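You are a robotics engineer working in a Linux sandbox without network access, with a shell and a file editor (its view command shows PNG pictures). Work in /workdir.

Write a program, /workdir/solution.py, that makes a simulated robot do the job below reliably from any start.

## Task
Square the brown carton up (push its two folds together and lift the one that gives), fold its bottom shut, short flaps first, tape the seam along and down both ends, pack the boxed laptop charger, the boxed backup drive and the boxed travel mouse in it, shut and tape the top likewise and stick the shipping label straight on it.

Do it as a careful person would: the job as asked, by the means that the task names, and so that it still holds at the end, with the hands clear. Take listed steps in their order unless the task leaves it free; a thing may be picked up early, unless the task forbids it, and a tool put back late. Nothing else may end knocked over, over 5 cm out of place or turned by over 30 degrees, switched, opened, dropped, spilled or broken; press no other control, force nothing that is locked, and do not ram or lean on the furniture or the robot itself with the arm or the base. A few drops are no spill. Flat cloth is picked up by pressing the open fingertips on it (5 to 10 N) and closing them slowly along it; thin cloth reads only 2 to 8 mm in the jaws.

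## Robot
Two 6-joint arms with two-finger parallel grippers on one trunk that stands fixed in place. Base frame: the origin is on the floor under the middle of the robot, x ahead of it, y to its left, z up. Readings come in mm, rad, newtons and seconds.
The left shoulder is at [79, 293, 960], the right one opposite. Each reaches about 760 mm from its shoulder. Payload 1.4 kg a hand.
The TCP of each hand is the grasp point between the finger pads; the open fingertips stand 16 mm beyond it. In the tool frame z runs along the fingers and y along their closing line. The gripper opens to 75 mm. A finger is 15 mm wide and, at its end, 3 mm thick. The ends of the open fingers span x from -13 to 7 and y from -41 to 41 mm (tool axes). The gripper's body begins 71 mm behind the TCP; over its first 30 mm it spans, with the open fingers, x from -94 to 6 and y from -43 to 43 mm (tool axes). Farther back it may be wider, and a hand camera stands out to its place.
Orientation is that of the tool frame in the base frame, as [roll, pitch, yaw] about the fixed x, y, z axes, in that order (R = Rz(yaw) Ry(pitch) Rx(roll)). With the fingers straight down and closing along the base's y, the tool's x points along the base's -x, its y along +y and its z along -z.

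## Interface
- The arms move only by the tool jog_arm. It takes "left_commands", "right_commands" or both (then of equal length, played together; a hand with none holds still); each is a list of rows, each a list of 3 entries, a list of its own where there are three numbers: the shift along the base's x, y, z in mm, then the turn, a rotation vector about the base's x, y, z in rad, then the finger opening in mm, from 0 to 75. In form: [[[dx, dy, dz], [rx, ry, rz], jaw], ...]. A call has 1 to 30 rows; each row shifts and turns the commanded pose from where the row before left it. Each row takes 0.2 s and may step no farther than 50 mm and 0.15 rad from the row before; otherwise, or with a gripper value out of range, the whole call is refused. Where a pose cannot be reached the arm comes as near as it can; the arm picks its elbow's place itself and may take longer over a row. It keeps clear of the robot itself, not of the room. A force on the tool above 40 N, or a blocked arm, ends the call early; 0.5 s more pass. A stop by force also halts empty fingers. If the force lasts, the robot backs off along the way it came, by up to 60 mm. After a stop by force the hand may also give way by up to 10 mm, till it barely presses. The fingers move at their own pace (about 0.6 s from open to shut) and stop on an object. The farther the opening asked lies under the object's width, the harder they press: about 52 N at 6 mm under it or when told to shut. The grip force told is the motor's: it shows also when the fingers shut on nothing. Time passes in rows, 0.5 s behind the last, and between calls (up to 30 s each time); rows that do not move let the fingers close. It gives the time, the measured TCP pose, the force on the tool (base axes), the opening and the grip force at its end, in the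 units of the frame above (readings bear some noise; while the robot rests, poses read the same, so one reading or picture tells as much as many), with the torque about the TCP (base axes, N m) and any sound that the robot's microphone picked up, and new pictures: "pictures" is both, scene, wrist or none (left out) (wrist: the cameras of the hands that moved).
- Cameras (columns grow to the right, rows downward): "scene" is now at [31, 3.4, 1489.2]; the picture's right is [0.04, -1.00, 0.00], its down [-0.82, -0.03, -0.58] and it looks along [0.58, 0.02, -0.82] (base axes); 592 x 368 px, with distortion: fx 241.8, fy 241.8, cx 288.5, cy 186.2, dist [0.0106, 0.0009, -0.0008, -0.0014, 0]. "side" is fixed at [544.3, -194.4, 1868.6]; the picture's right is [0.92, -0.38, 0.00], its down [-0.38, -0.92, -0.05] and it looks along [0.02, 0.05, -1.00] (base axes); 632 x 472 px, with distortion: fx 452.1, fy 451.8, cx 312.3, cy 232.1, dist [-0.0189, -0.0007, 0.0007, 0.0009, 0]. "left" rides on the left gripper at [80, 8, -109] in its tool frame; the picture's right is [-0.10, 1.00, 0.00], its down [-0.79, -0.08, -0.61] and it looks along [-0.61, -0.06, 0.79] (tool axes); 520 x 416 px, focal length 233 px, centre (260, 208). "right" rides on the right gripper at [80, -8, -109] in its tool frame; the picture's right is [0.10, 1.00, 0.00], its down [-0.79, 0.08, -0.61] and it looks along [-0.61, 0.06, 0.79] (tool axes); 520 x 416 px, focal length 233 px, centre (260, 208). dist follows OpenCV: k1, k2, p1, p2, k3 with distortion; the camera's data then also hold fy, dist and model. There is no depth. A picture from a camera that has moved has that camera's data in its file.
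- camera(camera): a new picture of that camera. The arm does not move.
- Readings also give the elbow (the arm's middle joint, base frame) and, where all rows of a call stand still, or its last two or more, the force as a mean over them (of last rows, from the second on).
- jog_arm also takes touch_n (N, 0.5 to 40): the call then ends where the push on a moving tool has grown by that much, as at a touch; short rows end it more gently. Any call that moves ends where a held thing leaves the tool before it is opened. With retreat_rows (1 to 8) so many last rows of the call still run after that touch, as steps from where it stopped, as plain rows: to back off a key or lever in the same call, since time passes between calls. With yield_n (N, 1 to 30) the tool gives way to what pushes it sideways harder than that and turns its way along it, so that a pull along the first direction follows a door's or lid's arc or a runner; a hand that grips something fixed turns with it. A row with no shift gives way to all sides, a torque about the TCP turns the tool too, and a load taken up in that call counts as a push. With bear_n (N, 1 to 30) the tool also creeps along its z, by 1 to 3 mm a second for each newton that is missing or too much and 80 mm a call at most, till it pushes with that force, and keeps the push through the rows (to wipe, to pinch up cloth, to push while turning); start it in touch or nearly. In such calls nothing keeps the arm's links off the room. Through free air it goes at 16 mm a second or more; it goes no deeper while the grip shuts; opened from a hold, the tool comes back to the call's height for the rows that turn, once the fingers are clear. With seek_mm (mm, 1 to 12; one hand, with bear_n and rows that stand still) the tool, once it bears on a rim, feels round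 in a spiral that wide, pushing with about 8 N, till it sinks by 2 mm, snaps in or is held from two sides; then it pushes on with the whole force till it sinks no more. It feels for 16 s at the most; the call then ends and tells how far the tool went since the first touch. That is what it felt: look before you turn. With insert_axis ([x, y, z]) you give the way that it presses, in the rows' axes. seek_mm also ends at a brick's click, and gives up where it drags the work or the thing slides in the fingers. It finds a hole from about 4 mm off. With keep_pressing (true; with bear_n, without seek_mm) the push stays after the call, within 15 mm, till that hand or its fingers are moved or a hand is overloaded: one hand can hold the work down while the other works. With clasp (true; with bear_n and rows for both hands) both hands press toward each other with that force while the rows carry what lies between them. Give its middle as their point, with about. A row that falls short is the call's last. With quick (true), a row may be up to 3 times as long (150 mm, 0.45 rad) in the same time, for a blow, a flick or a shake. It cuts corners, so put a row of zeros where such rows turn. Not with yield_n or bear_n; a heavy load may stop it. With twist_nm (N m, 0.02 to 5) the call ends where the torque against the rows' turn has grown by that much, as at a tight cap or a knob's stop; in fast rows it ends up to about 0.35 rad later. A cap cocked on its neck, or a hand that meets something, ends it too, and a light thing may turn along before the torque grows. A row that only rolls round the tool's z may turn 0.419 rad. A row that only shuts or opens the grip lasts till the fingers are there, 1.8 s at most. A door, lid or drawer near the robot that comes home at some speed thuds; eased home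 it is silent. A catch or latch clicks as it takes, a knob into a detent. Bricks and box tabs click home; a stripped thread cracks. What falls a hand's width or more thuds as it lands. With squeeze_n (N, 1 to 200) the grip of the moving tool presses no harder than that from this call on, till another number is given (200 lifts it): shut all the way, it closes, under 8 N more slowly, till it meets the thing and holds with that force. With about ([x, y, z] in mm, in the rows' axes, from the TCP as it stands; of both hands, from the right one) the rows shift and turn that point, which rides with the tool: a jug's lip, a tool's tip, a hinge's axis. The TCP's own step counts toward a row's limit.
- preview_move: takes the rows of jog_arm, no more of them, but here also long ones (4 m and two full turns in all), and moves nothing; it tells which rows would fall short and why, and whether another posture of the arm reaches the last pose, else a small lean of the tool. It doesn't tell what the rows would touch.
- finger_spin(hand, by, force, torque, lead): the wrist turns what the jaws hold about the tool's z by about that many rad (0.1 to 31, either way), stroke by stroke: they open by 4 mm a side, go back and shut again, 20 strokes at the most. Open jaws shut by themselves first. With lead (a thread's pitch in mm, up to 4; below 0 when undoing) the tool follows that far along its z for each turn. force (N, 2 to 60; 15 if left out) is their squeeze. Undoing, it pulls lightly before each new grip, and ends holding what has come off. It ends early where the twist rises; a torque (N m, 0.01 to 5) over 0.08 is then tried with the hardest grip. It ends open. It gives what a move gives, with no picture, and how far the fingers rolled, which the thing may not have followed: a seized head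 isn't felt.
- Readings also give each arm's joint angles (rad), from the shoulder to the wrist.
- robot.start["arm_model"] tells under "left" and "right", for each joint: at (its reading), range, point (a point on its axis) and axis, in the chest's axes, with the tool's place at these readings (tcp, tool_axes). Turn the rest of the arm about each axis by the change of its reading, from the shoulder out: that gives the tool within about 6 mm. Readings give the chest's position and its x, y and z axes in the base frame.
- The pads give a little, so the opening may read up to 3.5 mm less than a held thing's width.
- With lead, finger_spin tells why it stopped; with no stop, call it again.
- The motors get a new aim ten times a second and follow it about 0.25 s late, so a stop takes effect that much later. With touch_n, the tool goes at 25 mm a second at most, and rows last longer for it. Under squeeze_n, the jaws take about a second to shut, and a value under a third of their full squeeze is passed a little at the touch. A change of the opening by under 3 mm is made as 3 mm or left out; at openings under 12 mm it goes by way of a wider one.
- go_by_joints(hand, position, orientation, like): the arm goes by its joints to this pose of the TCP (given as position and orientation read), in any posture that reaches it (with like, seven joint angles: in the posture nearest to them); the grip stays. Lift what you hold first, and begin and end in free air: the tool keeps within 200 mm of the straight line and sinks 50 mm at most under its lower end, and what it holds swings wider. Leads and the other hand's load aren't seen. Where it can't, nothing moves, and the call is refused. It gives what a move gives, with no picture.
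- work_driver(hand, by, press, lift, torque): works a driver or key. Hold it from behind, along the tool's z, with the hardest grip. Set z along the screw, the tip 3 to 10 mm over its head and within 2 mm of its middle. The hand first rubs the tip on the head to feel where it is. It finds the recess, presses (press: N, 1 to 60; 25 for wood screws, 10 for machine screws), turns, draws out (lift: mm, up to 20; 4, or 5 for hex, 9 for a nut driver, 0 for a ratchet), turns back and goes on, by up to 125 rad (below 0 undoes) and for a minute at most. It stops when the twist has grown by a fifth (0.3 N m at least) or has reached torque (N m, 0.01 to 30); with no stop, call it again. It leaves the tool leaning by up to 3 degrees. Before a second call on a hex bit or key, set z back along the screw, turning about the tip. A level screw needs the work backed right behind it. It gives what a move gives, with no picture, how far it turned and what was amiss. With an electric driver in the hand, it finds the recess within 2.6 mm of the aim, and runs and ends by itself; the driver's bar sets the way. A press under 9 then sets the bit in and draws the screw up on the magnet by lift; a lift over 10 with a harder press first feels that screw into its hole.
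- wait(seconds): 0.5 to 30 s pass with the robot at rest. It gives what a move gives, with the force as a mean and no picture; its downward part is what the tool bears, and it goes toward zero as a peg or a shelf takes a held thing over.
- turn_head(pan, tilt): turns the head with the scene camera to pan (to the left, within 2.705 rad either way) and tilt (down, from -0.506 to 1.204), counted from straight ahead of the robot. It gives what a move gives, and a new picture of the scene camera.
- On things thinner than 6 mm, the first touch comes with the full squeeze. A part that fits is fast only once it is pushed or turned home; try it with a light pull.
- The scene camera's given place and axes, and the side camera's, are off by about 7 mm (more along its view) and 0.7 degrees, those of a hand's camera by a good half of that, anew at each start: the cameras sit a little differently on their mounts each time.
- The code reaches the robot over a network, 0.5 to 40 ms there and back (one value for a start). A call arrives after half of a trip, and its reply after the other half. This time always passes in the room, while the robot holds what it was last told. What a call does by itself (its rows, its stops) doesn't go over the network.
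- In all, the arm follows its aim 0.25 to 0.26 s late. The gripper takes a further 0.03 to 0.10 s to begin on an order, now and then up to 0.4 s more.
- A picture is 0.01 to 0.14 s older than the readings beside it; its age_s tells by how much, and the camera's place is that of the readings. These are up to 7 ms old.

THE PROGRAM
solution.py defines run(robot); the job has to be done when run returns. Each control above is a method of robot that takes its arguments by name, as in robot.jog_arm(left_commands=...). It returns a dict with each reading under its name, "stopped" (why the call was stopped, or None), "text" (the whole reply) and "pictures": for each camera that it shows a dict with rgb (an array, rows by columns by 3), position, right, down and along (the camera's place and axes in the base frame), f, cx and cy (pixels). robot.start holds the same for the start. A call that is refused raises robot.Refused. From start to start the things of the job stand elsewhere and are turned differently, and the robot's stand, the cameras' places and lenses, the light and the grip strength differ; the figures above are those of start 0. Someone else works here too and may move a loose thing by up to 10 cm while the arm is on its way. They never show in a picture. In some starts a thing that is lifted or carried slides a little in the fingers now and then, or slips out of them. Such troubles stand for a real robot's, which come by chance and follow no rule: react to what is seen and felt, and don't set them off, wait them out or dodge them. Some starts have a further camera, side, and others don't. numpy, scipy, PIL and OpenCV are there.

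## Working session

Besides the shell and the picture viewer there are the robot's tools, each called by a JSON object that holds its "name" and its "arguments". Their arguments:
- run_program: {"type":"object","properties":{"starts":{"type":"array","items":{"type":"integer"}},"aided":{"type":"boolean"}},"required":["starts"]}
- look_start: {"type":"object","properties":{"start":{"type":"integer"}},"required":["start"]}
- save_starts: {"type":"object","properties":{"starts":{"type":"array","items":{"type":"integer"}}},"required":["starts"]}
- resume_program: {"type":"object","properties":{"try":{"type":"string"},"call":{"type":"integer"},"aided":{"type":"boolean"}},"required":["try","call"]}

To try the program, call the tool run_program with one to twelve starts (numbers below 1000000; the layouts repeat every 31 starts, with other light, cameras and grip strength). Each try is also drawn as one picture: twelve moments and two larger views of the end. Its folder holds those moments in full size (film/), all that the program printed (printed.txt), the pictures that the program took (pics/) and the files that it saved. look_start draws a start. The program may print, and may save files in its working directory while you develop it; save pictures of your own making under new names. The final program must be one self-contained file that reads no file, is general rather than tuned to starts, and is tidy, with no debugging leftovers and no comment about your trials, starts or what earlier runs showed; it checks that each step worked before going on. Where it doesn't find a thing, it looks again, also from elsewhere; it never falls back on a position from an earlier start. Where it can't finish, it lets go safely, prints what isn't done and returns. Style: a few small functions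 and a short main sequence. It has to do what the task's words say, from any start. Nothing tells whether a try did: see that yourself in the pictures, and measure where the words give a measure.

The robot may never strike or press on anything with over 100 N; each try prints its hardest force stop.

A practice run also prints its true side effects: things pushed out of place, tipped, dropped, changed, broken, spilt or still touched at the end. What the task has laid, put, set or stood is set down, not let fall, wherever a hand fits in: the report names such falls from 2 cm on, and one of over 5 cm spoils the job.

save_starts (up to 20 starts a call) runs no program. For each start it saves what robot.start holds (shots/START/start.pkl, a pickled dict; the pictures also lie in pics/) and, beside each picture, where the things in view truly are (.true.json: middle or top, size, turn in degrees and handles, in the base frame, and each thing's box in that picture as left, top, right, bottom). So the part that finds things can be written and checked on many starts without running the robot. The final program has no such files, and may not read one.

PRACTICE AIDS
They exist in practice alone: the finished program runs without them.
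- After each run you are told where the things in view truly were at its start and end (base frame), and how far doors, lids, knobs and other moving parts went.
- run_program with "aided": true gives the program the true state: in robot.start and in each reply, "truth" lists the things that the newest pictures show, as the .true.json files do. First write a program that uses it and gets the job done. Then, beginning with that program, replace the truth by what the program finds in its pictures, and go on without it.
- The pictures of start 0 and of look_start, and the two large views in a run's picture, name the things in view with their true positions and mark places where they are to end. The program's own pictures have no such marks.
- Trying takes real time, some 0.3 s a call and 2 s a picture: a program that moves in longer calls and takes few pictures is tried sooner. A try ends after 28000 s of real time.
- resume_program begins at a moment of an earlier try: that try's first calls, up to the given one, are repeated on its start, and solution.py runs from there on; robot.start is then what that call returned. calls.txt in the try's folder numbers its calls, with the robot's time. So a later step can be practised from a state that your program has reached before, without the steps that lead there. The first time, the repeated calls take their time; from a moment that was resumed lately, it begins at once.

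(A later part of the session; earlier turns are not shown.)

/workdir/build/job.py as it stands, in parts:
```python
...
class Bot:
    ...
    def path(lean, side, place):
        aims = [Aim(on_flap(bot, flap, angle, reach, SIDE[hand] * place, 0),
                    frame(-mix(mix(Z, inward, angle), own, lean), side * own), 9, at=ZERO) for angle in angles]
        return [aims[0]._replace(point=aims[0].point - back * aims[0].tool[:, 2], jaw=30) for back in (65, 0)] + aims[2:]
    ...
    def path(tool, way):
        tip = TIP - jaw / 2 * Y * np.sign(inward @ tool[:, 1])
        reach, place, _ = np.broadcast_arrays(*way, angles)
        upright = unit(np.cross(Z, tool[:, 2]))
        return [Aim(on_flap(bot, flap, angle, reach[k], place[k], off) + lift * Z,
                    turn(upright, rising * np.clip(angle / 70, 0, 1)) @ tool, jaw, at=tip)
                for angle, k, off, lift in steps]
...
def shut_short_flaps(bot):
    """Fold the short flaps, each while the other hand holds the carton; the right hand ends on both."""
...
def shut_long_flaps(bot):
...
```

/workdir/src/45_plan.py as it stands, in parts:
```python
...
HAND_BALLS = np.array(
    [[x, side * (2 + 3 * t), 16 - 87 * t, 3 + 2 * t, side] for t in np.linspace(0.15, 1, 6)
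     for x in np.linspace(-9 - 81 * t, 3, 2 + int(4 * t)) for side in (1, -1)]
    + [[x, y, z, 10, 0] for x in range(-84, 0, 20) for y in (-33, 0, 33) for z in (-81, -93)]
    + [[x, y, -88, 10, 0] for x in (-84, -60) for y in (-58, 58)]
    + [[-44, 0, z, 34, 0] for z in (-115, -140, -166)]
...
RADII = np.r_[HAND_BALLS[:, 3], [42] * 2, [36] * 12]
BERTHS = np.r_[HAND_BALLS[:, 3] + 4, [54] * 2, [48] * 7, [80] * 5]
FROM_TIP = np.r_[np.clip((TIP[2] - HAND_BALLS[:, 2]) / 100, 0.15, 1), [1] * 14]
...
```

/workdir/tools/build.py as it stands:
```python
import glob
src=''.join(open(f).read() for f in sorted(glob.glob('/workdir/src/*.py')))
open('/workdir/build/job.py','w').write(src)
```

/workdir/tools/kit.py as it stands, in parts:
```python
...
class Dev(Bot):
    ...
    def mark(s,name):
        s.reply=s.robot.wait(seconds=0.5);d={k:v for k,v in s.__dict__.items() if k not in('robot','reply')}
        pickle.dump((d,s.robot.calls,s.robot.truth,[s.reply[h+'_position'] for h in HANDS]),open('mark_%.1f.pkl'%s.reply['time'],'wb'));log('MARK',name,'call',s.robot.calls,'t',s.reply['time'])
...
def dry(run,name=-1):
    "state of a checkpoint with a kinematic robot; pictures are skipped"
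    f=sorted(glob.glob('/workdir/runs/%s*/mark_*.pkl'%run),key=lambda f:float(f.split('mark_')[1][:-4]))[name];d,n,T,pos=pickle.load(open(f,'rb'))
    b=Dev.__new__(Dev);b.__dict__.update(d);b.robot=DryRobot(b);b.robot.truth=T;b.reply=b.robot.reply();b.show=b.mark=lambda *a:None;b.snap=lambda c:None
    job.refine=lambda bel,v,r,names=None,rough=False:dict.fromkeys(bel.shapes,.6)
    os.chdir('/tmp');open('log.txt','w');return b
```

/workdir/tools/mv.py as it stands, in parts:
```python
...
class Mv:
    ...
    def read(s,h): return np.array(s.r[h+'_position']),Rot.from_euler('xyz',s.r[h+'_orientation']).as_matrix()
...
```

```bash
cd /workdir && cat src/50_survey.py src/60_gun.py src/66_tape.py src/68_turn.py; cat tools/kit.py tools/sol tools/lg tools/last.py
```

```text
# ---------------------------------------------------------------- finding things

LOOKOUTS = {
    'left': [[-0.03, 0.17, 2.35, -0.34, 1.0, -1.58], [0.64, 0.64, 1.41, 0.59, 0.81, -1.64],
             [0.65, 1.04, 0.84, 0.46, 1.23, 0.03], [1.21, 0.63, 1.3, 1.11, 2.16, -1.3],
             [0.98, 1.06, 0.77, 0.91, 2.31, -1.88], [1.0, 1.0, 0.81, 1.01, 2.31, 1.01],
             [0.66, 0.42, 1.81, 0.23, 1.72, 1.69], [0.4, -0.5, 2.54, 0.35, 1.58, 0.11],
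             [0.03, 0.64, 1.8, 1.19, 0.57, 1.04]],
    'right': [[0.24, 0.37, 1.76, 0.7, 1.55, 0.54], [0.57, 1.12, 0.78, 1.3, 0.82, 0.99],
              [0.09, 0.38, 1.93, 0.4, 0.84, 1.42], [0.79, 0.51, 1.96, -0.41, 2.04, 1.45],
              [-0.49, -0.04, 2.5, -0.18, 1.44, 0.9], [-0.36, -0.24, 2.64, 0.09, 0.91, -0.82],
              [0.2, 0.77, 1.14, 1.11, 0.85, -1.86], [-0.37, 0.2, 1.89, 1.07, 1.54, -1.78],
              [0.94, 0.85, 1.26, 0.44, 2.17, -1.37]]}


def look_around(bot):
    """Pictures from the head, and from each hand in postures that span its joints."""
    bot.travel(left=REST, right=REST)
    views = [bot.snap('scene')]
    for hand in HANDS:
        for joints in LOOKOUTS[hand]:
            bot.travel(hold=2, **{hand: np.array(joints)})
            views.append(bot.snap(hand))
        bot.travel(**{hand: REST})
    return views


SOUGHT = {
    'mat': (mat_shape, 0, range(-45, 45, 3)),
    'carton': (flat_shape, 8, range(-150, 30, 3)),
    'gun': (gun_shape, 48, range(-180, 180, 6)),
    'feeder': (feeder_shape, 75, range(-174, 0, 6)),
    **{name: (partial(item_shape, name), size[3] - 4, range(0, 180, 6)) for name, size in ITEMS.items()}}


def find(bot, views, name):
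    """Search the pictures for a thing, and believe it to be where it shows best."""
    shape, height, turns = SOUGHT[name]
    pose, score = search(views, shape, height, turns)
    bot.belief.set(name, pose, [10, 10, 6], shape)
    return score


def survey(bot, views):
    for camera in ('scene',) + HANDS:
        bot.bench_colours[camera] = np.median([v.bench_colour() for v in views if v.camera == camera], 0)
    for view in views:
        view.classify(bot.bench_colours[view.camera])
    scores = {name: find(bot, views[:1], name) for name in ('mat', 'carton')}
    refine(bot.belief, views, (32, 24, 16, 10, 6), rough=True)
    scores.update({name: find(bot, views, name) for name in ('gun', 'feeder', *ITEMS)})
    bot.belief.set('carton', [*bot.belief['carton'], 2], [10, 10, 6, 0.3], tube_shape)
    return scores, refine(bot.belief, views, (12, 8, 6, 4, 4))


def watch(bot, name, target, slack, distance=260):
    """Look at a thing that may have moved by about slack, from the head and both hands."""
    bot.belief.loosen(name, slack)
    for hand in HANDS:
        go(bot, hand, REST)
    views = [bot.snap('scene')]
    for hand in HANDS:
        go(bot, hand, choose(bot, hand, pointing_at(hand, target, distance), [obstacles(bot)],
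                             [bot.where(other_hand(hand))])[0])
    bot.move(hold=1, **{hand: bot.shifted(hand) for hand in HANDS})
    views += [bot.snap(hand) for hand in HANDS]
    refine(bot.belief, views, (40, 28, 20, 14), [name], rough=True)
    return views, refine(bot.belief, views, (10, 6, 4, 4), ['mat', name])[name]


def glance(bot, hand, name, slack, reaches=(16, 10, 6, 4)):
    """Correct the belief by a picture from the hand as it hovers over a thing."""
    bot.belief.loosen(name, slack)
    return refine(bot.belief, [bot.snap(hand)], reaches)[name]


# ---------------------------------------------------------------- handling the tape gun

HANDLE, ROLLER, GUN_MIDDLE = np.array([[-106, -26.5, 0], [103, -60, 0], [-16, -6.5, 0]])
GUN_WEIGHT = 4.5
CARRY_GRASP, WORK_GRASP = reaching(0, 80), reaching(0, 70, 180)


def gun_aim(pose, grasp, lift=0.0, jaw=None):
    """The hand round the handle of a gun that lies at pose."""
    axes = turn(Z, pose[2])
    return Aim(on_bench(pose, 29 + lift) + axes @ HANDLE, axes @ grasp, jaw, at=ZERO)


def take_gun(bot, grasp):
    go(bot, 'right', gun_aim(bot.belief['gun'], grasp, 85, 60))
    bot.note('gun fit', glance(bot, 'right', 'gun', [3, 3, 2]))
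    pose = bot.belief['gun']
    bot.move(15, right=[gun_aim(pose, grasp, 40), gun_aim(pose, grasp)])
    if not 17 < bot.grip('right', 0) < 27:
        raise Trouble('the tape gun is not in the hand')
    bot.belief.drop('gun')
    bot.loads['right'] = GUN_WEIGHT, grasp.T @ (GUN_MIDDLE - HANDLE)
    bot.move(15, right=gun_aim(pose, grasp, 45))


def lay_gun(bot, grasp, pose):
    bot.move(20, right=gun_aim(pose, grasp, 45))
    bot.move(8, right=gun_aim(pose, grasp, 1))
    bot.loads['right'] = 0.0, ZERO
    bot.move(hold=2, right=gun_aim(pose, grasp))
    bot.grip('right', 60)
    bot.belief.set('gun', pose, [4, 4, 3], gun_shape)
    bot.move(20, right=gun_aim(pose, grasp, 85))


# ---------------------------------------------------------------- taping

END_WALL, ROLLER_PUSH = LONG / 2 + BOARD + 12, 8.0


def roller_aim(bot, along, height, tilt, force=ZERO):
    """The gun upright over the seam, its roller's axis so far along the carton and over its top.

    At tilt 0 the gun points straight down; with a negative tilt its handle leads the way.
    """
    pose = bot.belief['carton']
    ahead = level(pose[2])
    x, y = mix(-Z, ahead, tilt), mix(-ahead, -Z, tilt)
    point = on_bench(pose, rim(bot) + BOARD / 2 + height) + along * ahead
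    return Aim(point, np.column_stack([x, y, np.cross(x, y)]) @ WORK_GRASP, None, force, WORK_GRASP.T @ (ROLLER - HANDLE))


class Roller:
    """Steers the gun's roller over the carton against the drag of the tape."""

    def __init__(self, bot):
        self.bot, self.shift, self.lead = bot, ZERO, ZERO

    def to(self, along, height, out=ZERO, push=ROLLER_PUSH, within=20):
        """Bring the roller to a place; out is the normal of the face that it presses on."""
        bot = self.bot
        aim = roller_aim(bot, along, height, np.interp(along, [-100, 0, 100], [18, 0, -57]), -push * out)
        for _ in range(6):
            self.lead = self.lead - (self.lead @ out) * out
            bot.move(6, right=aim._replace(point=aim.point + self.shift + self.lead))
            miss = bot.where('right', aim.at).point - aim.point - self.shift
            self.shift = self.shift + 0.7 * (miss @ out) * out
            self.lead = np.clip(self.lead - 0.6 * miss, -25, 25)
            m = level(bot.belief['carton'][2]); F = np.array([m, np.cross(m, Z), Z])
            bot.note(along, height, 'miss', F @ miss, 'lead', np.round(F @ self.lead), 'shift', np.round(F @ self.shift))
            if abs(miss @ out) > 14 or np.linalg.norm(miss) > 30:
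                break
            if np.linalg.norm(miss) < within:
                return
        raise Trouble('the roller has left its track')


# ---------------------------------------------------------------- turning the carton over

AXLE, CLASP = 114.0, 12.0


def roll_over(bot, place):
    """Clasp the carton by its ends and give it two quarter turns: the left hand drives, the right is a pivot."""
    pose, solids = bot.belief['carton'], bot.belief.solids('carton')
    along, axle, around = level(pose[2]), on_bench(pose, AXLE), obstacles(bot, ['carton'])
    reach = (LONG / 2 + BOARD) * along
    heights = AXLE, SHORT / 2 + BOARD, UPSIDE_DOWN + BOARD - AXLE

    def stages(k):
        return [(on_bench(pose if k == 0 and angle < 60 else place, height), 90 * k + angle) for angle, height
                in ((0, heights[k]), (0, 150), (30, 155), (60, 155), (90, 150), (90, heights[k + 1]))]

    def scene(middle, angle):
        spin = turn(along, angle)
        return around + [(normals @ spin.T, offsets - normals @ axle + normals @ spin.T @ middle, True)
                         for normals, offsets in map(faces, solids)]

    def drive(k, lean, roll):
        tool = reaching(pose[2] + 180, 0, roll) @ turn(Y, lean)
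        tip = TIP + 10 * np.sign(along @ tool[:, 0]) * -X
        return [Aim(middle + reach, turn(along, angle - 90 * k) @ tool, 60, at=tip) for middle, angle in stages(k)]

    def pivot(tool):
        tip = TIP + 10 * np.sign(along @ tool[:, 0]) * X
        return [Aim(middle - reach, tool, 0, at=tip) for k in (0, 1) for middle, _ in stages(k)]
    scenes = [[scene(*stage) for stage in stages(k)] for k in (0, 1)]
    rights = choose(bot, 'right', (pivot(tool) for tool in sorted(TOOLS, key=lambda tool: -along @ tool[:, 2])
                                   if along @ tool[:, 2] > 0.4), scenes[0] + scenes[1], enough=15)
    go(bot, 'right', rights[0]._replace(point=rights[0].point - 30 * along))
    for k in (0, 1):
        lefts = choose(bot, 'left', (drive(k, lean, roll) for lean in (15, 25, 35, 45) for roll in range(0, 100, 10)),
                       scenes[k], enough=20)
        paths = {'left': lefts, 'right': rights[6 * k:6 * k + 6]}

        def both(step, off=0, push=0):
            return {hand: aims[step]._replace(point=aims[step].point + off * SIDE[hand] * along,
                                              force=-push * SIDE[hand] * along) for hand, aims in paths.items()}
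        if k == 0:
            go(bot, 'left', both(0, 30)['left'])
        bot.move(12, **both(0, 20))
        bot.move(5, **both(0))
        bot.move(**both(0, 0, CLASP))
        for step in range(1, 6):
            bot.move(12, **both(step, 0, CLASP))
            bot.show()
        bot.move(**both(5))
        bot.move(10, **both(5, 20))
    bot.move(15, **{hand: bot.shifted(hand, 25 * SIDE[hand] * along + 60 * Z) for hand in HANDS})
    bot.belief.set('carton', [*place, pose[2], 0, 0, 0, 0, 0], [1] * 8, partial(box_shape, UPRIGHT))
"dev harness: logging, truth, checkpoints"
import sys,os,glob,pickle,time,traceback
sys.path[:0]=['/workdir/build']
import job
from job import *
np.set_printoptions(precision=1,suppress=True,linewidth=200)
def log(*a):
    with open('log.txt','a') as f: print(*a,file=f)
I=lambda v:np.round(v).astype(int)
class Proxy:
    def __init__(s,robot): s.r=robot;s.start=robot.start;s.Refused=robot.Refused;s.calls=0;s.truth={};s.seen=set();s.note(robot.start)
    def note(s,r):
        if r.get('truth'): s.seen={t['name'] for t in r['truth']}
        for t in r.get('truth') or []: s.truth[t['name']]=t
    def __getattr__(s,n):
        def f(**k):
            r=getattr(s.r,n)(**k);s.calls+=1;s.note(r)
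            for l in r.get('text','').split('\n'):
                if any(w in l.lower() for w in('sound','heard','microphone')): log('   ~',l[:150])
            return r
        return f
class Dev(Bot):
    def play(s,steps,hold,**k):
        q0={h:s.readings(h) for h in steps}
        try: Bot.play(s,steps,hold,**k)
        except Trouble as e: log('  TROUBLE',str(e)[:100],[l[:400] for l in s.reply['text'].split('\n') if 'reach' in l],[I(s.where(h).point) for h in steps]);raise
        fr=[f for f in traceback.extract_stack() if f.name not in('play','move','travel','grip')][-1]
        for h in steps if fr.name!='to' else ():
            a=s.aims[h];w=s.where(h,a.at);q,m=inverse(h,tcp_of(a),a.tool)
            log('%s:%d'%(fr.name[:9],fr.lineno),'%.0f'%s.reply['time'],h[0],I(w.point),'e',I(w.point-a.point),I(np.degrees(rotvec(w.tool@a.tool.T))),'F',I(s.force(h)),'g%.0f'%s.gap(h),'!!%d'%m if m<3 else '')
            with open('q.txt','a') as f: print(int(h=='left'),*inverse(h,*s.sent[h])[0],*s.readings(h),*steps[h][max(0,len(steps[h])-3)][0],*q0[h],np.linalg.norm(a.force),hold,file=f)
    def snap(s,c):
        v=Bot.snap(s,c);return v
    def mark(s,name):
        s.reply=s.robot.wait(seconds=0.5);d={k:v for k,v in s.__dict__.items() if k not in('robot','reply')}
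        pickle.dump((d,s.robot.calls,s.robot.truth,[s.reply[h+'_position'] for h in HANDS]),open('mark_%.1f.pkl'%s.reply['time'],'wb'));log('MARK',name,'call',s.robot.calls,'t',s.reply['time'])
    def show(s,tag='',cam='side'):
        r=s.robot.camera(camera=cam if cam in s.robot.start['pictures'] or s.has_side else 'scene');T=s.robot.truth;t=T.get('brown carton')
        if t: log('   >',tag,I(t['centre']),'yaw',t['yaw'],'tilt',t.get('tilt'),'old'*('brown carton' not in s.robot.seen),' '.join('%s=%s'%(''.join(w[0] for w in n.split()[2:]),t['now']) for n,t in sorted(T.items()) if 'now' in t and n in s.robot.seen and 'back wall' not in n and 'right wall' not in n and abs(t['now'])>1.5),[n for n in s.robot.seen if 'tape' in n and n!='red tape gun'] or '')
def begin(robot):
    p=Proxy(robot);st=robot.start
    if st['time']>0:
        found=[]
        for f in sorted(glob.glob('/workdir/runs/*/mark_*.pkl'))[::-1]:
            dt=abs(float(f.split('mark_')[1][:-4])-st['time'])
            if dt<.35:
                d,n,T,pos=pickle.load(open(f,'rb'));found.append((dt+max(np.abs(np.array(x)-st[h+'_position']).max() for h,x in zip(HANDS,pos)),len(found),f,d,n,T))
        if found and min(found)[0]<3:
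            e,_,f,d,n,T=min(found)
            if e>.4:log('state mismatch',e,f)
            b=Dev.__new__(Dev);b.__dict__.update(d);b.robot=p;b.reply=st;p.calls=n;p.truth={**T,**p.truth};return b
        raise SystemExit('NO STATE %s %s %s'%(st['time'],st['left_position'],st['right_position']))
    b=Dev(p);b.has_side='side' in st['pictures'];return b
def note(s,*a): log('   #',*a)
Dev.note=note
def truths(T):
    o={}
    for n,k in(('charger','boxed laptop charger'),('drive','boxed backup drive'),('mouse','boxed travel mouse'),('feeder','shipping label'),('carton','brown carton')):
        if k in T:o[n]=np.r_[T[k]['centre'][:2],T[k]['yaw']]
    if 'red tape gun' in T:t=T['red tape gun'];o['gun']=np.r_[(t['centre']+38.5*level(t['yaw'])+9.5*level(t['yaw']+90))[:2],t['yaw']]
    return o
def errs(belief,T):
    s=''
    for n,t in truths(T).items():
        if n in belief.slots:
            e=belief[n][:3]-t;e[2]=wrap(e[2],360 if n in('gun','feeder') else 180);s+=' %s %s'%(n[:2],e)
    return s
def pin(b):
    "shift the belief's gauge onto the truth (dev only)"
    T=truths(b.robot.truth);d=np.mean([T[n][:2]-b.belief[n][:2] for n in ITEMS],0);B=b.belief
    for n in B.slots:B.mean[B.slots[n][6:8] if n in HANDS else B.slots[n][:2]]+=d
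    log('pinned',d,errs(B,b.robot.truth))

def guard(f):
    def run(robot):
        b=begin(robot)
        try: f(b)
        except (Trouble,AssertionError) as e:
            fr=traceback.extract_tb(e.__traceback__);log('FAILED',repr(e)[:150],[(x.name,x.lineno) for x in fr[1:4]]);b.show()
    return run
class DryRobot:
    "kinematic stand-in: goes exactly where it is told"
    Refused=RuntimeError
    def __init__(s,b): s.b=b;s.truth={};s.seen=set();s.calls=0;s.t=0;s.start=dict(pictures={})
    def reply(s,**k):
        r=dict(time=s.t,stopped=None,text='')
        for h in HANDS:
            p,R=s.b.sent[h];r.update({h+'_position':p,h+'_orientation':Rotation.from_matrix(R).as_euler('xyz'),h+'_joint angles':np.insert(inverse(h,p,R)[0],2,0),h+'_finger_gap':max(s.b.jaws[h],s.gap),h+'_contact_force':ZERO})
        return r
    gap=2.5
    def jog_arm(s,**k): s.t+=.5+.2*len(k.get('left_commands',k.get('right_commands')));return s.reply()
    wait=reply
def dry(run,name=-1):
    "state of a checkpoint with a kinematic robot; pictures are skipped"
    f=sorted(glob.glob('/workdir/runs/%s*/mark_*.pkl'%run),key=lambda f:float(f.split('mark_')[1][:-4]))[name];d,n,T,pos=pickle.load(open(f,'rb'))
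    b=Dev.__new__(Dev);b.__dict__.update(d);b.robot=DryRobot(b);b.robot.truth=T;b.reply=b.robot.reply();b.show=b.mark=lambda *a:None;b.snap=lambda c:None
    job.refine=lambda bel,v,r,names=None,rough=False:dict.fromkeys(bel.shapes,.6)
    os.chdir('/tmp');open('log.txt','w');return b
#!/bin/bash
# tools/sol < body  -> solution.py
cd /workdir; { echo "import sys; sys.path.insert(0,'/workdir/tools')"; echo "from kit import *"; echo "@guard"; echo "def run(b):"; sed 's/^/    /'; } > solution.py; python3 tools/build.py; python3 -m py_compile solution.py build/job.py
#!/bin/bash
cut -c1-${2:-200} $(ls -d /workdir/runs/* | tail -1)/log.txt | tail -${1:-60} | sed -E 's/ +/ /g; s/\[ /[/g; s/\.0([],  ])/\1/g'
import sys,glob,os,subprocess
# last.py N cols scale [pattern] [run]
n,cols,sc=sys.argv[1:4];pat=sys.argv[4] if len(sys.argv)>4 else ''
run=sys.argv[5] if len(sys.argv)>5 else sorted(glob.glob('/workdir/runs/*'))[-1]
fs=[f for f in sorted(glob.glob(run+'/pics/*.png')) if any(p in os.path.basename(f) for p in pat.split(','))][-int(n):]
subprocess.run(['python3','/workdir/tools/mont.py','/workdir/v/g.png',cols,sc]+fs);print(run,[os.path.basename(f) for f in fs])
```

```bash
cd /workdir && cat src/20_sight.py; cat tools/g1.py; ls; ls runs | tail -5
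```

```text
# ---------------------------------------------------------------- estimating from pictures

Solid = namedtuple('Solid', 'colour corners')
ARM_SIGMA = np.r_[[0.009] * 3, [0.035] * 3, 8, 4, 3, [4] * 3, [0.006] * 3]
HEAD_SIGMA = np.r_[[7] * 3, [0.012] * 3]
JITTER = np.r_[[0.0022] * 3, [0.0042] * 3]


class Belief:
    """All that is estimated (arm errors, camera mounts, things), as one Gaussian in named blocks."""

    def __init__(self):
        self.mean, self.cov, self.slots, self.shapes = np.zeros(0), np.zeros((0, 0)), {}, {}

    def __getitem__(self, name):
        return self.mean[self.slots[name]]

    def set(self, name, value, sigma, shape=None):
        self.drop(name)
        self.slots[name] = len(self.mean) + np.arange(len(sigma))
        self.mean = np.r_[self.mean, np.broadcast_to(value, len(sigma))]
        self.cov = np.pad(self.cov, (0, len(sigma)))
        self.loosen(name, sigma)
        if shape:
            self.shapes[name] = shape

    def loosen(self, name, sigma):
        self.cov[self.slots[name], self.slots[name]] += np.square(sigma)

    def drop(self, name):
        self.shapes.pop(name, None)
        gone = self.slots.pop(name, None)
        if gone is not None:
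            self.mean = np.delete(self.mean, gone)
            self.cov = np.delete(np.delete(self.cov, gone, 0), gone, 1)
            self.slots = {k: v - len(gone) * (v[0] > gone[0]) for k, v in self.slots.items()}

    def solids(self, name):
        return self.shapes[name](self[name])


class View:
    """A picture, its colour classes, and where its camera is believed to be."""

    def __init__(self, camera, picture, joints=None, mount=None):
        self.camera, self.joints, self.mount = camera, joints, mount
        self.rgb = cv2.GaussianBlur(np.asarray(picture['rgb'], np.float32), (0, 0), 0.8)
        self.focal = np.array([picture['f'], picture.get('fy', picture['f'])])
        self.centre = np.array([picture['cx'], picture['cy']])
        self.dist = picture.get('dist', np.zeros(5))
        self.told = camera_pose(picture)
        self.eye, self.axes = self.told
        self.masks = {}

    def place(self, belief, jitter=0.0):
        """Put the camera where it is believed; returns how it moves with its block and jitter."""
        block = belief[self.camera]
        if self.joints is None:
            self.eye, self.axes = self.told[0] + block[:3], rot(block[3:]) @ self.told[1]
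            return np.eye(6), np.zeros((6, 6))
        points, tool, axes = true_arm(self.camera, self.joints + jitter, block)
        self.eye = points[-1] + tool @ (self.mount[0] + block[9:12])
        self.axes = tool @ rot(block[12:]) @ self.mount[1]
        by_joint = np.vstack([np.cross(axes, self.eye - points[:6]).T, axes.T])
        return np.hstack([by_joint, np.eye(6, 3), np.kron(np.eye(2), tool)]), by_joint

    def project(self, points):
        local = (points - self.eye) @ self.axes
        xy = local[..., :2] / np.maximum(local[..., 2:], 1.0)
        k1, k2, p1, p2, k3 = self.dist
        r2 = np.minimum(np.square(xy).sum(-1, keepdims=True), 4)
        skew = np.array([p2, p1])
        xy = xy * (1 + r2 * (k1 + r2 * (k2 + r2 * k3)) + 2 * (xy @ skew)[..., None]) + r2 * skew
        return self.centre + self.focal * xy

    def sample(self, image, points):
        return read_at(image, self.project(points))

    def bench_colour(self):
        ground = self.sample(self.rgb, bench_grid(0, 10)[25:60, 25:125]).reshape(-1, 3)
        ground = ground[ground.min(1) > 40]
        low, high = np.percentile(ground.min(1), [75, 92])
        return np.median(ground[(ground.min(1) >= low) & (ground.min(1) <= high)], 0)

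    def classify(self, bench_colour):
        """Sort the pixels by their colour relative to that of the bench top."""
        logs = np.log((self.rgb + 4) / (bench_colour + 4))
        red, blue, light = logs[..., 0] - logs[..., 1], logs[..., 2] - logs[..., 1], logs.mean(2)
        off_mat, off_roll = np.hypot(red + 0.385, blue + 0.07), red - 0.13 + 0.53 * blue
        masks = dict(
            mat=(off_mat < 0.08) & (light > -1.4),
            bench=(abs(red) < 0.09) & (abs(blue) < 0.12) & (light > -0.6),
            card=(np.hypot(red - 0.17, blue + 0.21) < 0.08) & (light > -1.8),
            blue=(blue > 0.2) & (red < -0.09),
            green=(red < -0.14) & (abs(blue - 0.39 * red - 0.07) < 0.09) & (off_mat > 0.06),
            orange=(red > 0.15) & (blue < -0.6 * red) & (off_roll > 0.02 - 0.5 * np.maximum(0, blue + 0.3)),
            tape=(red > 0.25) & (blue < -0.33) & (off_roll < 0.02) & (off_roll > -0.15),
            red=(red > 0.55) & (blue > -0.25),
            dark=(light < -0.8) & (abs(red + 0.03) < 0.15) & (blue > -0.11) & (blue < 0.21),
            white=(light > -0.3) & (abs(red + 0.04) < 0.06) & (blue > 0.045))
        masks['open'] = np.ones(red.shape, bool)
        if self.joints is not None:
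            blobs = cv2.connectedComponents(masks['dark'].astype(np.uint8))[1]
            hand = (blobs == np.bincount(blobs[-60:].ravel(), masks['dark'][-60:].ravel()).argmax())
            masks['open'] = cv2.dilate(hand.astype(np.uint8), np.ones((5, 5))) == 0
        self.masks = {name: (mask & masks['open']).astype(np.float32) for name, mask in masks.items()}

    def beside(self, colour):
        """What may lie next to the outline of a solid of this colour."""
        if colour in ('mat', 'white'):
            return self.masks['bench' if colour == 'mat' else 'dark']
        return self.masks['open'] * (1 - self.masks[colour]) * (1 - self.masks['dark'])


def camera_pose(picture):
    u, _, vt = np.linalg.svd(np.column_stack([picture[k] for k in ('right', 'down', 'along')]))
    return np.array(picture['position'], float), u @ vt


def read_at(image, pixels):
    return cv2.remap(image, pixels.astype(np.float32), None, cv2.INTER_LINEAR)


def bench_grid(height, step):
    x, y = np.meshgrid(np.arange(100, 850, step), np.arange(-850, 550, step), indexing='ij')
    return np.dstack([x, y, np.full(x.shape, BENCH + height)])


def prism(colour, outline, rise):
    """A convex solid: an outline and the same outline shifted by rise."""
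    return Solid(colour, np.vstack([outline, np.asarray(outline) + rise]))


def slab(colour, middle, half_a, half_b, rise):
    return prism(colour, middle + np.array([half_a + half_b, half_b - half_a,
                                            -half_a - half_b, half_a - half_b]), rise)


def faces(solid):
    """Outward normals and offsets of a solid's sides, then of its two ends."""
    first, second = np.split(solid.corners, 2)
    along = np.roll(first, -1, 0) - first
    normals = np.vstack([np.cross(along, second - first), [np.cross(along[0], along[1])] * 2])
    on_face = np.vstack([first, first[:1], second[:1]])
    normals *= (np.sign((normals * (on_face - solid.corners.mean(0))).sum(1))
                / np.linalg.norm(normals, axis=1))[:, None]
    return normals, (normals * on_face).sum(1)


def ray_depth(solid, eye, rays):
    """How far rays from the eye go before they meet the solid (inf where they miss it)."""
    normals, offsets = faces(solid)
    rate = rays @ normals.T + 1e-12
    depth = (offsets - normals @ eye) / rate
    enter, leave = np.where(rate < 0, depth, 0).max(1), np.where(rate > 0, depth, np.inf).min(1)
    return np.where(enter < leave, enter, np.inf)


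def outline_edges(solid, eye):
    """Index pairs of the corners between which the solid's outline runs."""
    normals, offsets = faces(solid)
    seen = normals @ eye > offsets
    n = len(seen) - 2
    return [pair for k in range(n) for pair, other in (
        ((k, (k + 1) % n), n), ((n + k, n + (k + 1) % n), n + 1), ((k, n + k), (k - 1) % n))
        if seen[k] != seen[other]]


def outline_points(view, solids, others):
    """Points on the visible outline: solid index, corner weights, outward direction, edge number."""
    corners = np.vstack([solid.corners for solid in solids])
    rows, first = [], 0
    for index, solid in enumerate(solids):
        for i, j in outline_edges(solid, view.eye):
            a, b = solid.corners[i], solid.corners[j]
            count = int(np.linalg.norm(b - a) / 7 + 0.5)
            if count:
                out = unit(np.cross(a - view.eye, b - view.eye))
                out *= np.sign(out @ (a - solid.corners.mean(0)))
                rows += [(index, first + i, first + j, (k + 0.5) / count, *out) for k in range(count)]
        first += len(solid.corners)
    rows = np.array(rows)
    index, i, j = rows[:, :3].astype(int).T
    weights = np.eye(first)[i] * (1 - rows[:, 3:4]) + np.eye(first)[j] * rows[:, 3:4]
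    rays = weights @ corners - view.eye
    pixels = view.project(weights @ corners)
    keep = (rays @ view.axes[:, 2] > 40) & (pixels > 4).all(1)
    keep &= (pixels < np.array(view.rgb.shape[1::-1]) - 5).all(1)
    rays += rows[:, 4:] * (rays @ view.axes[:, 2:]) * 3 / view.focal[0]
    colours = np.array([solid.colour for solid in solids])[index]
    for solid in solids + others:
        depth = ray_depth(solid, view.eye, rays)
        keep &= (depth > 0.995) & (np.isinf(depth) | (colours != solid.colour))
    return colours[keep], weights[keep], rows[keep, 4:], (i * first + j)[keep]


Match = namedtuple('Match', 'name weights pixels normals trust expected')


def match_outline(view, belief, name, reach):
    """Search across the thing's expected outline, up to reach pixels, for its colour's border."""
    solids = belief.solids(name)
    others = [solid for other in belief.shapes if other != name for solid in belief.solids(other)]
    colours, weights, outward, edge = outline_points(view, solids, others)
    if not len(edge):
        return Match(name, weights, np.zeros((0, 2)), np.zeros((0, 2)), np.zeros(0), 0)
    pixels = view.project(weights @ np.vstack([solid.corners for solid in solids]))
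    normals = outward @ view.axes[:, :2]
    normals /= np.linalg.norm(normals, axis=1)[:, None]
    steps = np.arange(-reach - 3, reach + 3.1, 0.5)
    lines = pixels[:, None] + steps[:, None] * normals[:, None]
    rgb = read_at(view.rgb, lines)
    slope = np.linalg.norm(rgb[:, 7:-5] - rgb[:, 5:-7], axis=2)
    score = np.zeros_like(slope)
    for colour in set(colours):
        border = read_at(view.masks[colour], lines)[:, :-12] * read_at(view.beside(colour), lines)[:, 12:]
        score[colours == colour] = (border * slope)[colours == colour]
    row, peak = np.arange(len(edge)), score.argmax(1).clip(1, score.shape[1] - 2)
    before, top, after = (slope[row, peak + k] for k in (-1, 0, 1))
    found = (score[row, peak] > 5) & (top >= before) & (top >= after)
    shift = steps[peak + 6] + 0.25 * (before - after) / np.minimum(before - 2 * top + after, -1e-3)
    crowd = np.bincount(edge, found)[edge]
    return Match(name, weights[found], (pixels + shift[:, None] * normals)[found], normals[found],
                 1 / (0.3 + 0.12 * crowd[found]), len(edge))


def corner_slopes(belief, name):
    """A thing's corners and their derivatives by its parameters."""
    def corners(values):
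        return np.vstack([solid.corners for solid in belief.shapes[name](values)])
    here = corners(belief[name])
    return here, np.dstack([(corners(belief[name] + step) - here) / 1e-3
                            for step in 1e-3 * np.eye(len(belief[name]))])


def misfit(view, belief, key, matches, shapes):
    """The matched points' distances from the outlines (pixels), and their Jacobian."""
    by_block, by_jitter = view.place(belief, belief[key])
    errors, jacobians = [], []
    for match in matches:
        corners, slopes = shapes[match.name]
        points = match.weights @ corners
        local = (points - view.eye) @ view.axes
        across = match.normals * view.focal / local[:, 2:]
        by_point = np.c_[across, -(across * local[:, :2]).sum(1) / local[:, 2]] @ view.axes.T
        by_camera = np.c_[-by_point, np.cross(by_point, points - view.eye)]
        jacobian = np.zeros((len(points), len(belief.mean)))
        jacobian[:, belief.slots[view.camera]] = by_camera @ by_block
        jacobian[:, belief.slots[key]] = by_camera @ by_jitter
        jacobian[:, belief.slots[match.name]] = np.einsum(
            'nk,nkp->np', by_point, np.tensordot(match.weights, slopes, 1))
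        errors.append(((view.project(points) - match.pixels) * match.normals).sum(1))
        jacobians.append(jacobian)
    return np.hstack(errors), np.vstack(jacobians)


def refine(belief, views, reaches, names=None, rough=False):
    """Fit the belief to the views; returns for each thing the share of its outline that fits."""
    names = names or list(belief.shapes)
    for key in range(len(views)):
        belief.set(key, 0, JITTER)
    prior, prior_info = belief.mean.copy(), np.linalg.inv(belief.cov)
    for reach in reaches:
        matches = []
        for key, view in enumerate(views):
            view.place(belief, belief[key])
            matches.append([match_outline(view, belief, name, reach) for name in names])
        for _ in range(3):
            shapes = {name: corner_slopes(belief, name) for name in names}
            info, pull, fits = prior_info.copy(), prior_info @ (belief.mean - prior), []
            for key, view in enumerate(views):
                errors, jacobian = misfit(view, belief, key, matches[key], shapes)
                weight = np.hstack([m.trust for m in matches[key]]) / (1 + (errors / (reach / 4)) ** 2)
                weight /= max(1, reach / 4) ** 2
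                info += jacobian.T @ (jacobian * weight[:, None])
                pull += jacobian.T @ (errors * weight)
                fits += np.split(abs(errors) < 1.5, np.cumsum([len(m.trust) for m in matches[key]])[:-1])
            belief.mean -= np.linalg.solve(info, pull)
    if not rough:
        belief.cov = np.linalg.inv(info)
    for key in range(len(views)):
        belief.drop(key)
    good = np.reshape([fit.sum() for fit in fits], (len(views), -1)).sum(0)
    expected = np.array([[m.expected for m in row] for row in matches]).sum(0)
    return dict(zip(names, good / (expected + 3)))


def top_view(views, colour, grid):
    """For each grid point, the share of the pictures that show this colour there."""
    votes, voters = 0, 0.3
    for view in views:
        rays = grid - view.eye
        good = (rays @ view.axes[:, 2] > 50) & (-rays[..., 2] > 0.35 * np.linalg.norm(rays, axis=2))
        votes = votes + good * view.sample(view.masks[colour], grid)
        voters = voters + good * view.sample(view.masks['open'], grid)
    return (votes / voters).astype(np.float32)


def search(views, shape, height, turns):
    """Slide and turn a shape's top view over the bench; returns its best [x, y, turn] and score."""
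    grid, best = bench_grid(height, 5), (None, -np.inf)
    colours = {solid.colour for solid in shape(ZERO)}
    maps = {colour: top_view(views, colour, grid) for colour in colours}
    half = int(max(np.hypot(*solid.corners[:, :2].T).max() for solid in shape(ZERO)) / 5) + 6
    for angle in turns:
        score = 0
        for colour in colours:
            stamp = np.zeros((2 * half + 1,) * 2, np.float32)
            for solid in shape([0, 0, angle]):
                hull = cv2.convexHull(np.round((solid.corners[:, 1::-1] / 5 + half) * 8).astype(np.int32))
                if solid.colour == colour or stamp.any():
                    cv2.fillConvexPoly(stamp, hull, float(solid.colour == colour), shift=3)
            rim = cv2.dilate(stamp, np.ones((9, 9))) - stamp
            score = score + cv2.filter2D(maps[colour], -1, (stamp - rim) / stamp.sum(),
                                         borderType=cv2.BORDER_CONSTANT) / len(colours)
        if score.max() > best[1]:
            best = np.r_[grid.reshape(-1, 3)[score.argmax(), :2], angle], score.max()
    return best
import sys; sys.path.insert(0,'/workdir/tools')
from kit import *
import kit
from multiprocessing import Pool
def ev(a):
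    psi,x,y=a;out=[]
    for rm in(167,94.5):
        b=dry('035');kit.log=lambda *a:None;E=[];b.note=lambda *w:E.append(w[2:] if len(sys.argv)>1 else w[2]) if w[0]=='ease' else None
        b.belief.set('carton',[x,y,psi,-16*(rm>100),0,0,0,-5],[1]*8,partial(box_shape,rm));b.travel(left=REST,right=REST)
        try: shut_short_flaps(b);shut_long_flaps(b)
        except Trouble as e: pass
        out.append(E)
    return a,out
if __name__=='__main__':
    with Pool(2) as p:
        for r in p.imap(ev,[(psi,x,y) for psi in(120,130) for x in(430,470) for y in(-130,-170,-210)]):print(*r,flush=True)
__pycache__
build
pics
runs
shots
solution.py
src
start0
tools
v
068_start1
069_start1
070_start1
071_start1
072_start1
```

```bash
cd /workdir && python3 - <<'EOF'
import re
s=open('src/45_plan.py').read()
s=s.replace("BERTHS = np.r_[HAND_BALLS[:, 3] + 4, [54] * 2, [48] * 7, [80] * 5]","BERTHS = np.r_[1.2 * HAND_BALLS[:, 3] + 1, 68, 58, np.linspace(46, 56, 7), np.linspace(92, 82, 5)]")
open('src/45_plan.py','w').write(s)
EOF
python3 tools/build.py; cat > tools/d1.py <<'EOF'
import sys; sys.path.insert(0,'/workdir/tools')
from kit import *
b=dry('063');print(b.belief['carton'])
try: shut_short_flaps(b);shut_long_flaps(b)
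except Trouble as e: print(e)
EOF
time python3 tools/d1.py; grep ease /tmp/log.txt; OMP_NUM_THREADS=1 python3 tools/g1.py
```

```text
[ 436.2 -156.9  130.6    0.    90.    90.    -4.    -3.9]
   # ease left 14 (-48, 20, 4)
   # ease right 10 (-90, 90, -180)
   # ease left 20 (-40, 40, -90)
   # ease right 7 (41, 70, 0)
   # ease left 3 (-51, 20, -4)
   # ease left 15 (-39, 40, 0)
   # ease right 20 (60, 70, 90)
   # ease left 3 (-48, 30, 2)
   # ease left 18 (-59, 50, 0)
(120, 430, -130) [[14, 10, 20, 7, 3, 15, 20, 3, 20], [14, 12, 20, 7, -4]]
(120, 430, -170) [[14, 9, 20, 7, 3, 15, 20, 3, 20], [14, 10, 20, 7, 3, 15, 20, 3, 20]]
(120, 430, -210) [[14, 9, 20, 7, 3, 15, 20, 3, 20], [14, 10, 20, 7, 3, 15, 20, 3, 20]]
(120, 470, -130) [[14, 9, 20, 7, 3, 15, 20, 3, 20], [14, 10, 20, 7, 2, 15, 20, 3, 20]]
(120, 470, -170) [[14, 7, 20, 7, 3, 15, 20, 3, 20], [14, 10, 20, 7, 3, 15, 20, 3, 20]]
(120, 470, -210) [[14, 7, 20, 7, 3, 15, 20, 3, 20], [14, 10, 20, 7, 3, 15, 20, 3, 20]]
(130, 430, -130) [[14, 7, 20, 7, 3, 15, 20, 3, 19], [14, 6, 20, 7, 0, 15, 20, 3, 18]]
(130, 430, -170) [[14, 7, 20, 7, 3, 15, 20, 3, 19], [14, 10, 20, 7, 3, 15, 20, 3, 18]]
(130, 430, -210) [[13, 3, 20, 7, 3, 15, 20, 3, 11], [14, 6, 20, 7, 3, 15, 20, 3, 16]]
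(130, 470, -130) [[14, 4, 20, 7, 3, 15, 20, 3, 19], [14, 10, 20, 7, 3, 15, 20, 3, 18]]
(130, 470, -170) [[14, 4, 20, 7, 3, 15, 20, 3, 19], [14, 8, 20, 7, 3, 15, 20, 3, 17]]
(130, 470, -210) [[13, 6, 20, 7, 3, 15, 20, 3, 18], [14, 6, 20, 7, 3, 15, 20, 3, 12]]
real	0m4.825s
user	0m4.721s
sys	0m0.101s
```

```bash
cd /workdir && sed -i "s/dry('063')/dry('063',0)/" tools/d1.py && python3 tools/d1.py; grep ease /tmp/log.txt; tools/sol <<'EOF'
shut_short_flaps(b);b.mark('shorts');shut_long_flaps(b);b.mark('shut')
EOF
```

```text
[ 448.2 -175.9  130.6  -16.8   -0.     0.7   -0.5   -3.9]
   # ease left 14 (-49, 50, 1)
   # ease right 4 (80, 55, 0)
   # ease left 20 (-40, 50, -90)
   # ease right 7 (41, 70, 0)
   # ease left 3 (-51, 20, -4)
   # ease left 15 (-39, 40, 0)
   # ease right 20 (60, 70, 90)
   # ease left 3 (-48, 30, 2)
   # ease left 18 (-59, 50, 0)
```

{"name": "resume_program", "arguments": {"try": "063_start1", "call": 119, "aided": true}}

```text
start 1: the program ran to its end; ended at 279 s after 14 calls; force stops 0; side effects: carton right bottom is still touched; carton front bottom is still touched; picture: runs/073_start1/film.png
truly, at the start (base frame, mm): brown carton middle [450.0, -115.0, 742.0], turned -90.0 degrees; boxed laptop charger middle [350.0, 186.0, 757.0], turned 62.0 degrees; brown carton inside top [410.0, -115.0, 818.0], turned -90.0 degrees; boxed backup drive middle [489.0, 132.0, 752.0], turned -122.0 degrees; boxed travel mouse middle [402.0, 323.0, 758.0], turned 32.0 degrees; shipping label middle [614.0, 120.0, 815.0], turned -90.0 degrees; brown carton left bottom flap middle [370.0, -85.0, 748.0], turned to 0.0 degrees (shut 90.0, open 0.0); brown carton front bottom flap middle [366.0, -115.0, 742.0],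 turned to 0.0 degrees (shut 90.0, open 0.0); brown carton left wall middle [450.0, -85.0, 748.0], turned to 2.0 degrees (shut 90.0, open 0.0); brown carton back bottom flap middle [366.0, -265.0, 751.0], turned to 0.0 degrees (shut 90.0, open 0.0); brown carton back wall middle [450.0, -265.0, 751.0], turned to 178.0 degrees (shut 90.0, open 0.0); brown carton left top flap middle [530.0, -85.0, 748.0], turned to 0.0 degrees (shut 90.0, open 0.0); brown carton front top flap middle [534.0, -115.0, 742.0], turned to 0.0 degrees (shut 90.0, open 0.0); brown carton back top flap middle [534.0, -265.0, 751.0], turned to 0.0 degrees (shut 90.0, open 0.0); label feeder middle [640.0, 120.0, 777.0], turned -90.0 degrees
truly, at the end (base frame, mm): brown carton middle [382.0, -204.0, 862.0], turned -49.0 degrees; boxed laptop charger middle [350.0, 186.0, 757.0], turned 62.0 degrees; brown carton inside top [440.0, -154.0, 901.0], turned -49.0 degrees; boxed backup drive middle [489.0, 132.0, 752.0], turned -122.0 degrees; boxed travel mouse middle [402.0, 323.0, 758.0], turned 32.0 degrees; shipping label middle [614.0, 120.0, 815.0], turned -90.0 degrees; brown carton right bottom flap middle [488.0, -207.0, 903.0], turned to 90.7 degrees (shut 90.0, open 0.0); brown carton front bottom flap middle [380.0, -205.0, 945.0], turned to -3.5 degrees (shut 90.0, open 0.0); brown carton right wall middle [512.0, -237.0, 861.0], turned to 87.4 degrees (shut 90.0, open 0.0); brown carton left bottom flap middle [373.0, -75.0, 942.0], turned to 0.0 degrees (shut 90.0, open 0.0); brown carton back bottom flap middle [505.0, -107.0, 945.0], turned to -4.8 degrees (shut 90.0, open 0.0); brown carton right top flap middle [511.0, -237.0, 782.0], turned to 0.2 degrees (shut 90.0, open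 0.0); brown carton back wall middle [503.0, -109.0, 862.0], turned to 92.6 degrees (shut 90.0, open 0.0); brown carton left wall middle [373.0, -75.0, 862.0], turned to 87.4 degrees (shut 90.0, open 0.0); brown carton front top flap middle [381.0, -204.0, 778.0], turned to -1.3 degrees (shut 90.0, open 0.0); brown carton back top flap middle [503.0, -108.0, 778.0], turned to -0.2 degrees (shut 90.0, open 0.0)
truly, parts that move: brown carton left bottom flap turns from 90 (shut) to 0 (open) degrees: 0 at the start, 0 to 0 on the way, 0 at the end; brown carton front bottom flap turns from 90 (shut) to 0 (open) degrees: 0 at the start, -8.5 to 0 on the way, -3.5 at the end; brown carton left wall turns from 90 (shut) to 0 (open) degrees: 2 at the start, 2 to 87.4 on the way, 87.4 at the end; brown carton back bottom flap turns from 90 (shut) to 0 (open) degrees: 0 at the start, -4.8 to 0 on the way, -4.8 at the end; brown carton back wall turns from 90 (shut) to 0 (open) degrees: 178 at the start, 92.6 to 178 on the way, 92.6 at the end; brown carton left top flap turns from 90 (shut) to 0 (open) degrees: 0 at the start, 0 to 0 on the way, -0 at the end; brown carton front top flap turns from 90 (shut) to 0 (open) degrees: 0 at the start, -3 to 1.5 on the way, -1.3 at the end; brown carton back top flap turns from 90 (shut) to 0 (open) degrees: 0 at the start, -0.2 to 0 on the way, -0.2 at the end
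```

```bash
cd /workdir && tools/lg 90 170
```

```text
go:785 256 r [438 -297 1331] e [-2 3 -7] [-1 1 1] F [-1 0 -1] g74 
 # ease left 14 (-49, 50, 1)
go:785 260 l [311 -133 1024] e [-3 1 2] [0 0 -1] F [0 2 0] g30 
pinch_fla:1072 262 l [338 -163 972] e [-3 2 0] [1 0 0] F [-2 3 0] g30 
pinch_fla:1073 263 l [341 -164 972] e [-1 2 0] [1 0 0] F [-1 3 0] g2 
pinch_fla:1075 264 l [341 -163 972] e [-1 2 0] [1 0 0] F [-2 2 4] g2 
shut_shor:1130 266 l [336 -169 972] e [1 2 1] [1 -1 0] F [0 -1 8] g2 
 # ease right 4 (80, 55, 0)
go:785 272 r [483 -300 971] e [2 -3 -3] [-1 -1 0] F [-2 0 -1] g0 
follow:1115 276 r [447 -241 907] e [-18 3 2] [1 3 -1] F [-5 1 4] g0 
 > right [382 -203 861] yaw -49 tilt 90 bbf=-4.8 fbf=-8.5 lw=87.2 rbf=83.8 
shut_shor:1137 277 r [447 -241 904] e [-18 3 -2] [1 3 -1] F [-4 2 6] g0 
 > pressed [382 -203 861] yaw -49 tilt 90 bbf=-4.8 fbf=-8.4 lw=87.4 rbf=90.1 
withdraw:1082 278 l [336 -169 972] e [1 2 1] [1 0 0] F [-1 1 -1] g30 
 TROUBLE a pose is out of reach ['left hand out of reach, approached as far as the arm can: row 2 (row 2: the arm would meet the other arm; short by 4 mm and 0 rad)'
FAILED Trouble('a pose is out of reach') [('run', 5), ('shut_short_flaps', 1139), ('withdraw', 1084)]
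 > [382 -204 862] yaw -49 tilt 90 bbf=-4.8 fbf=-3.5 lw=87.4 rbf=90.7 
```

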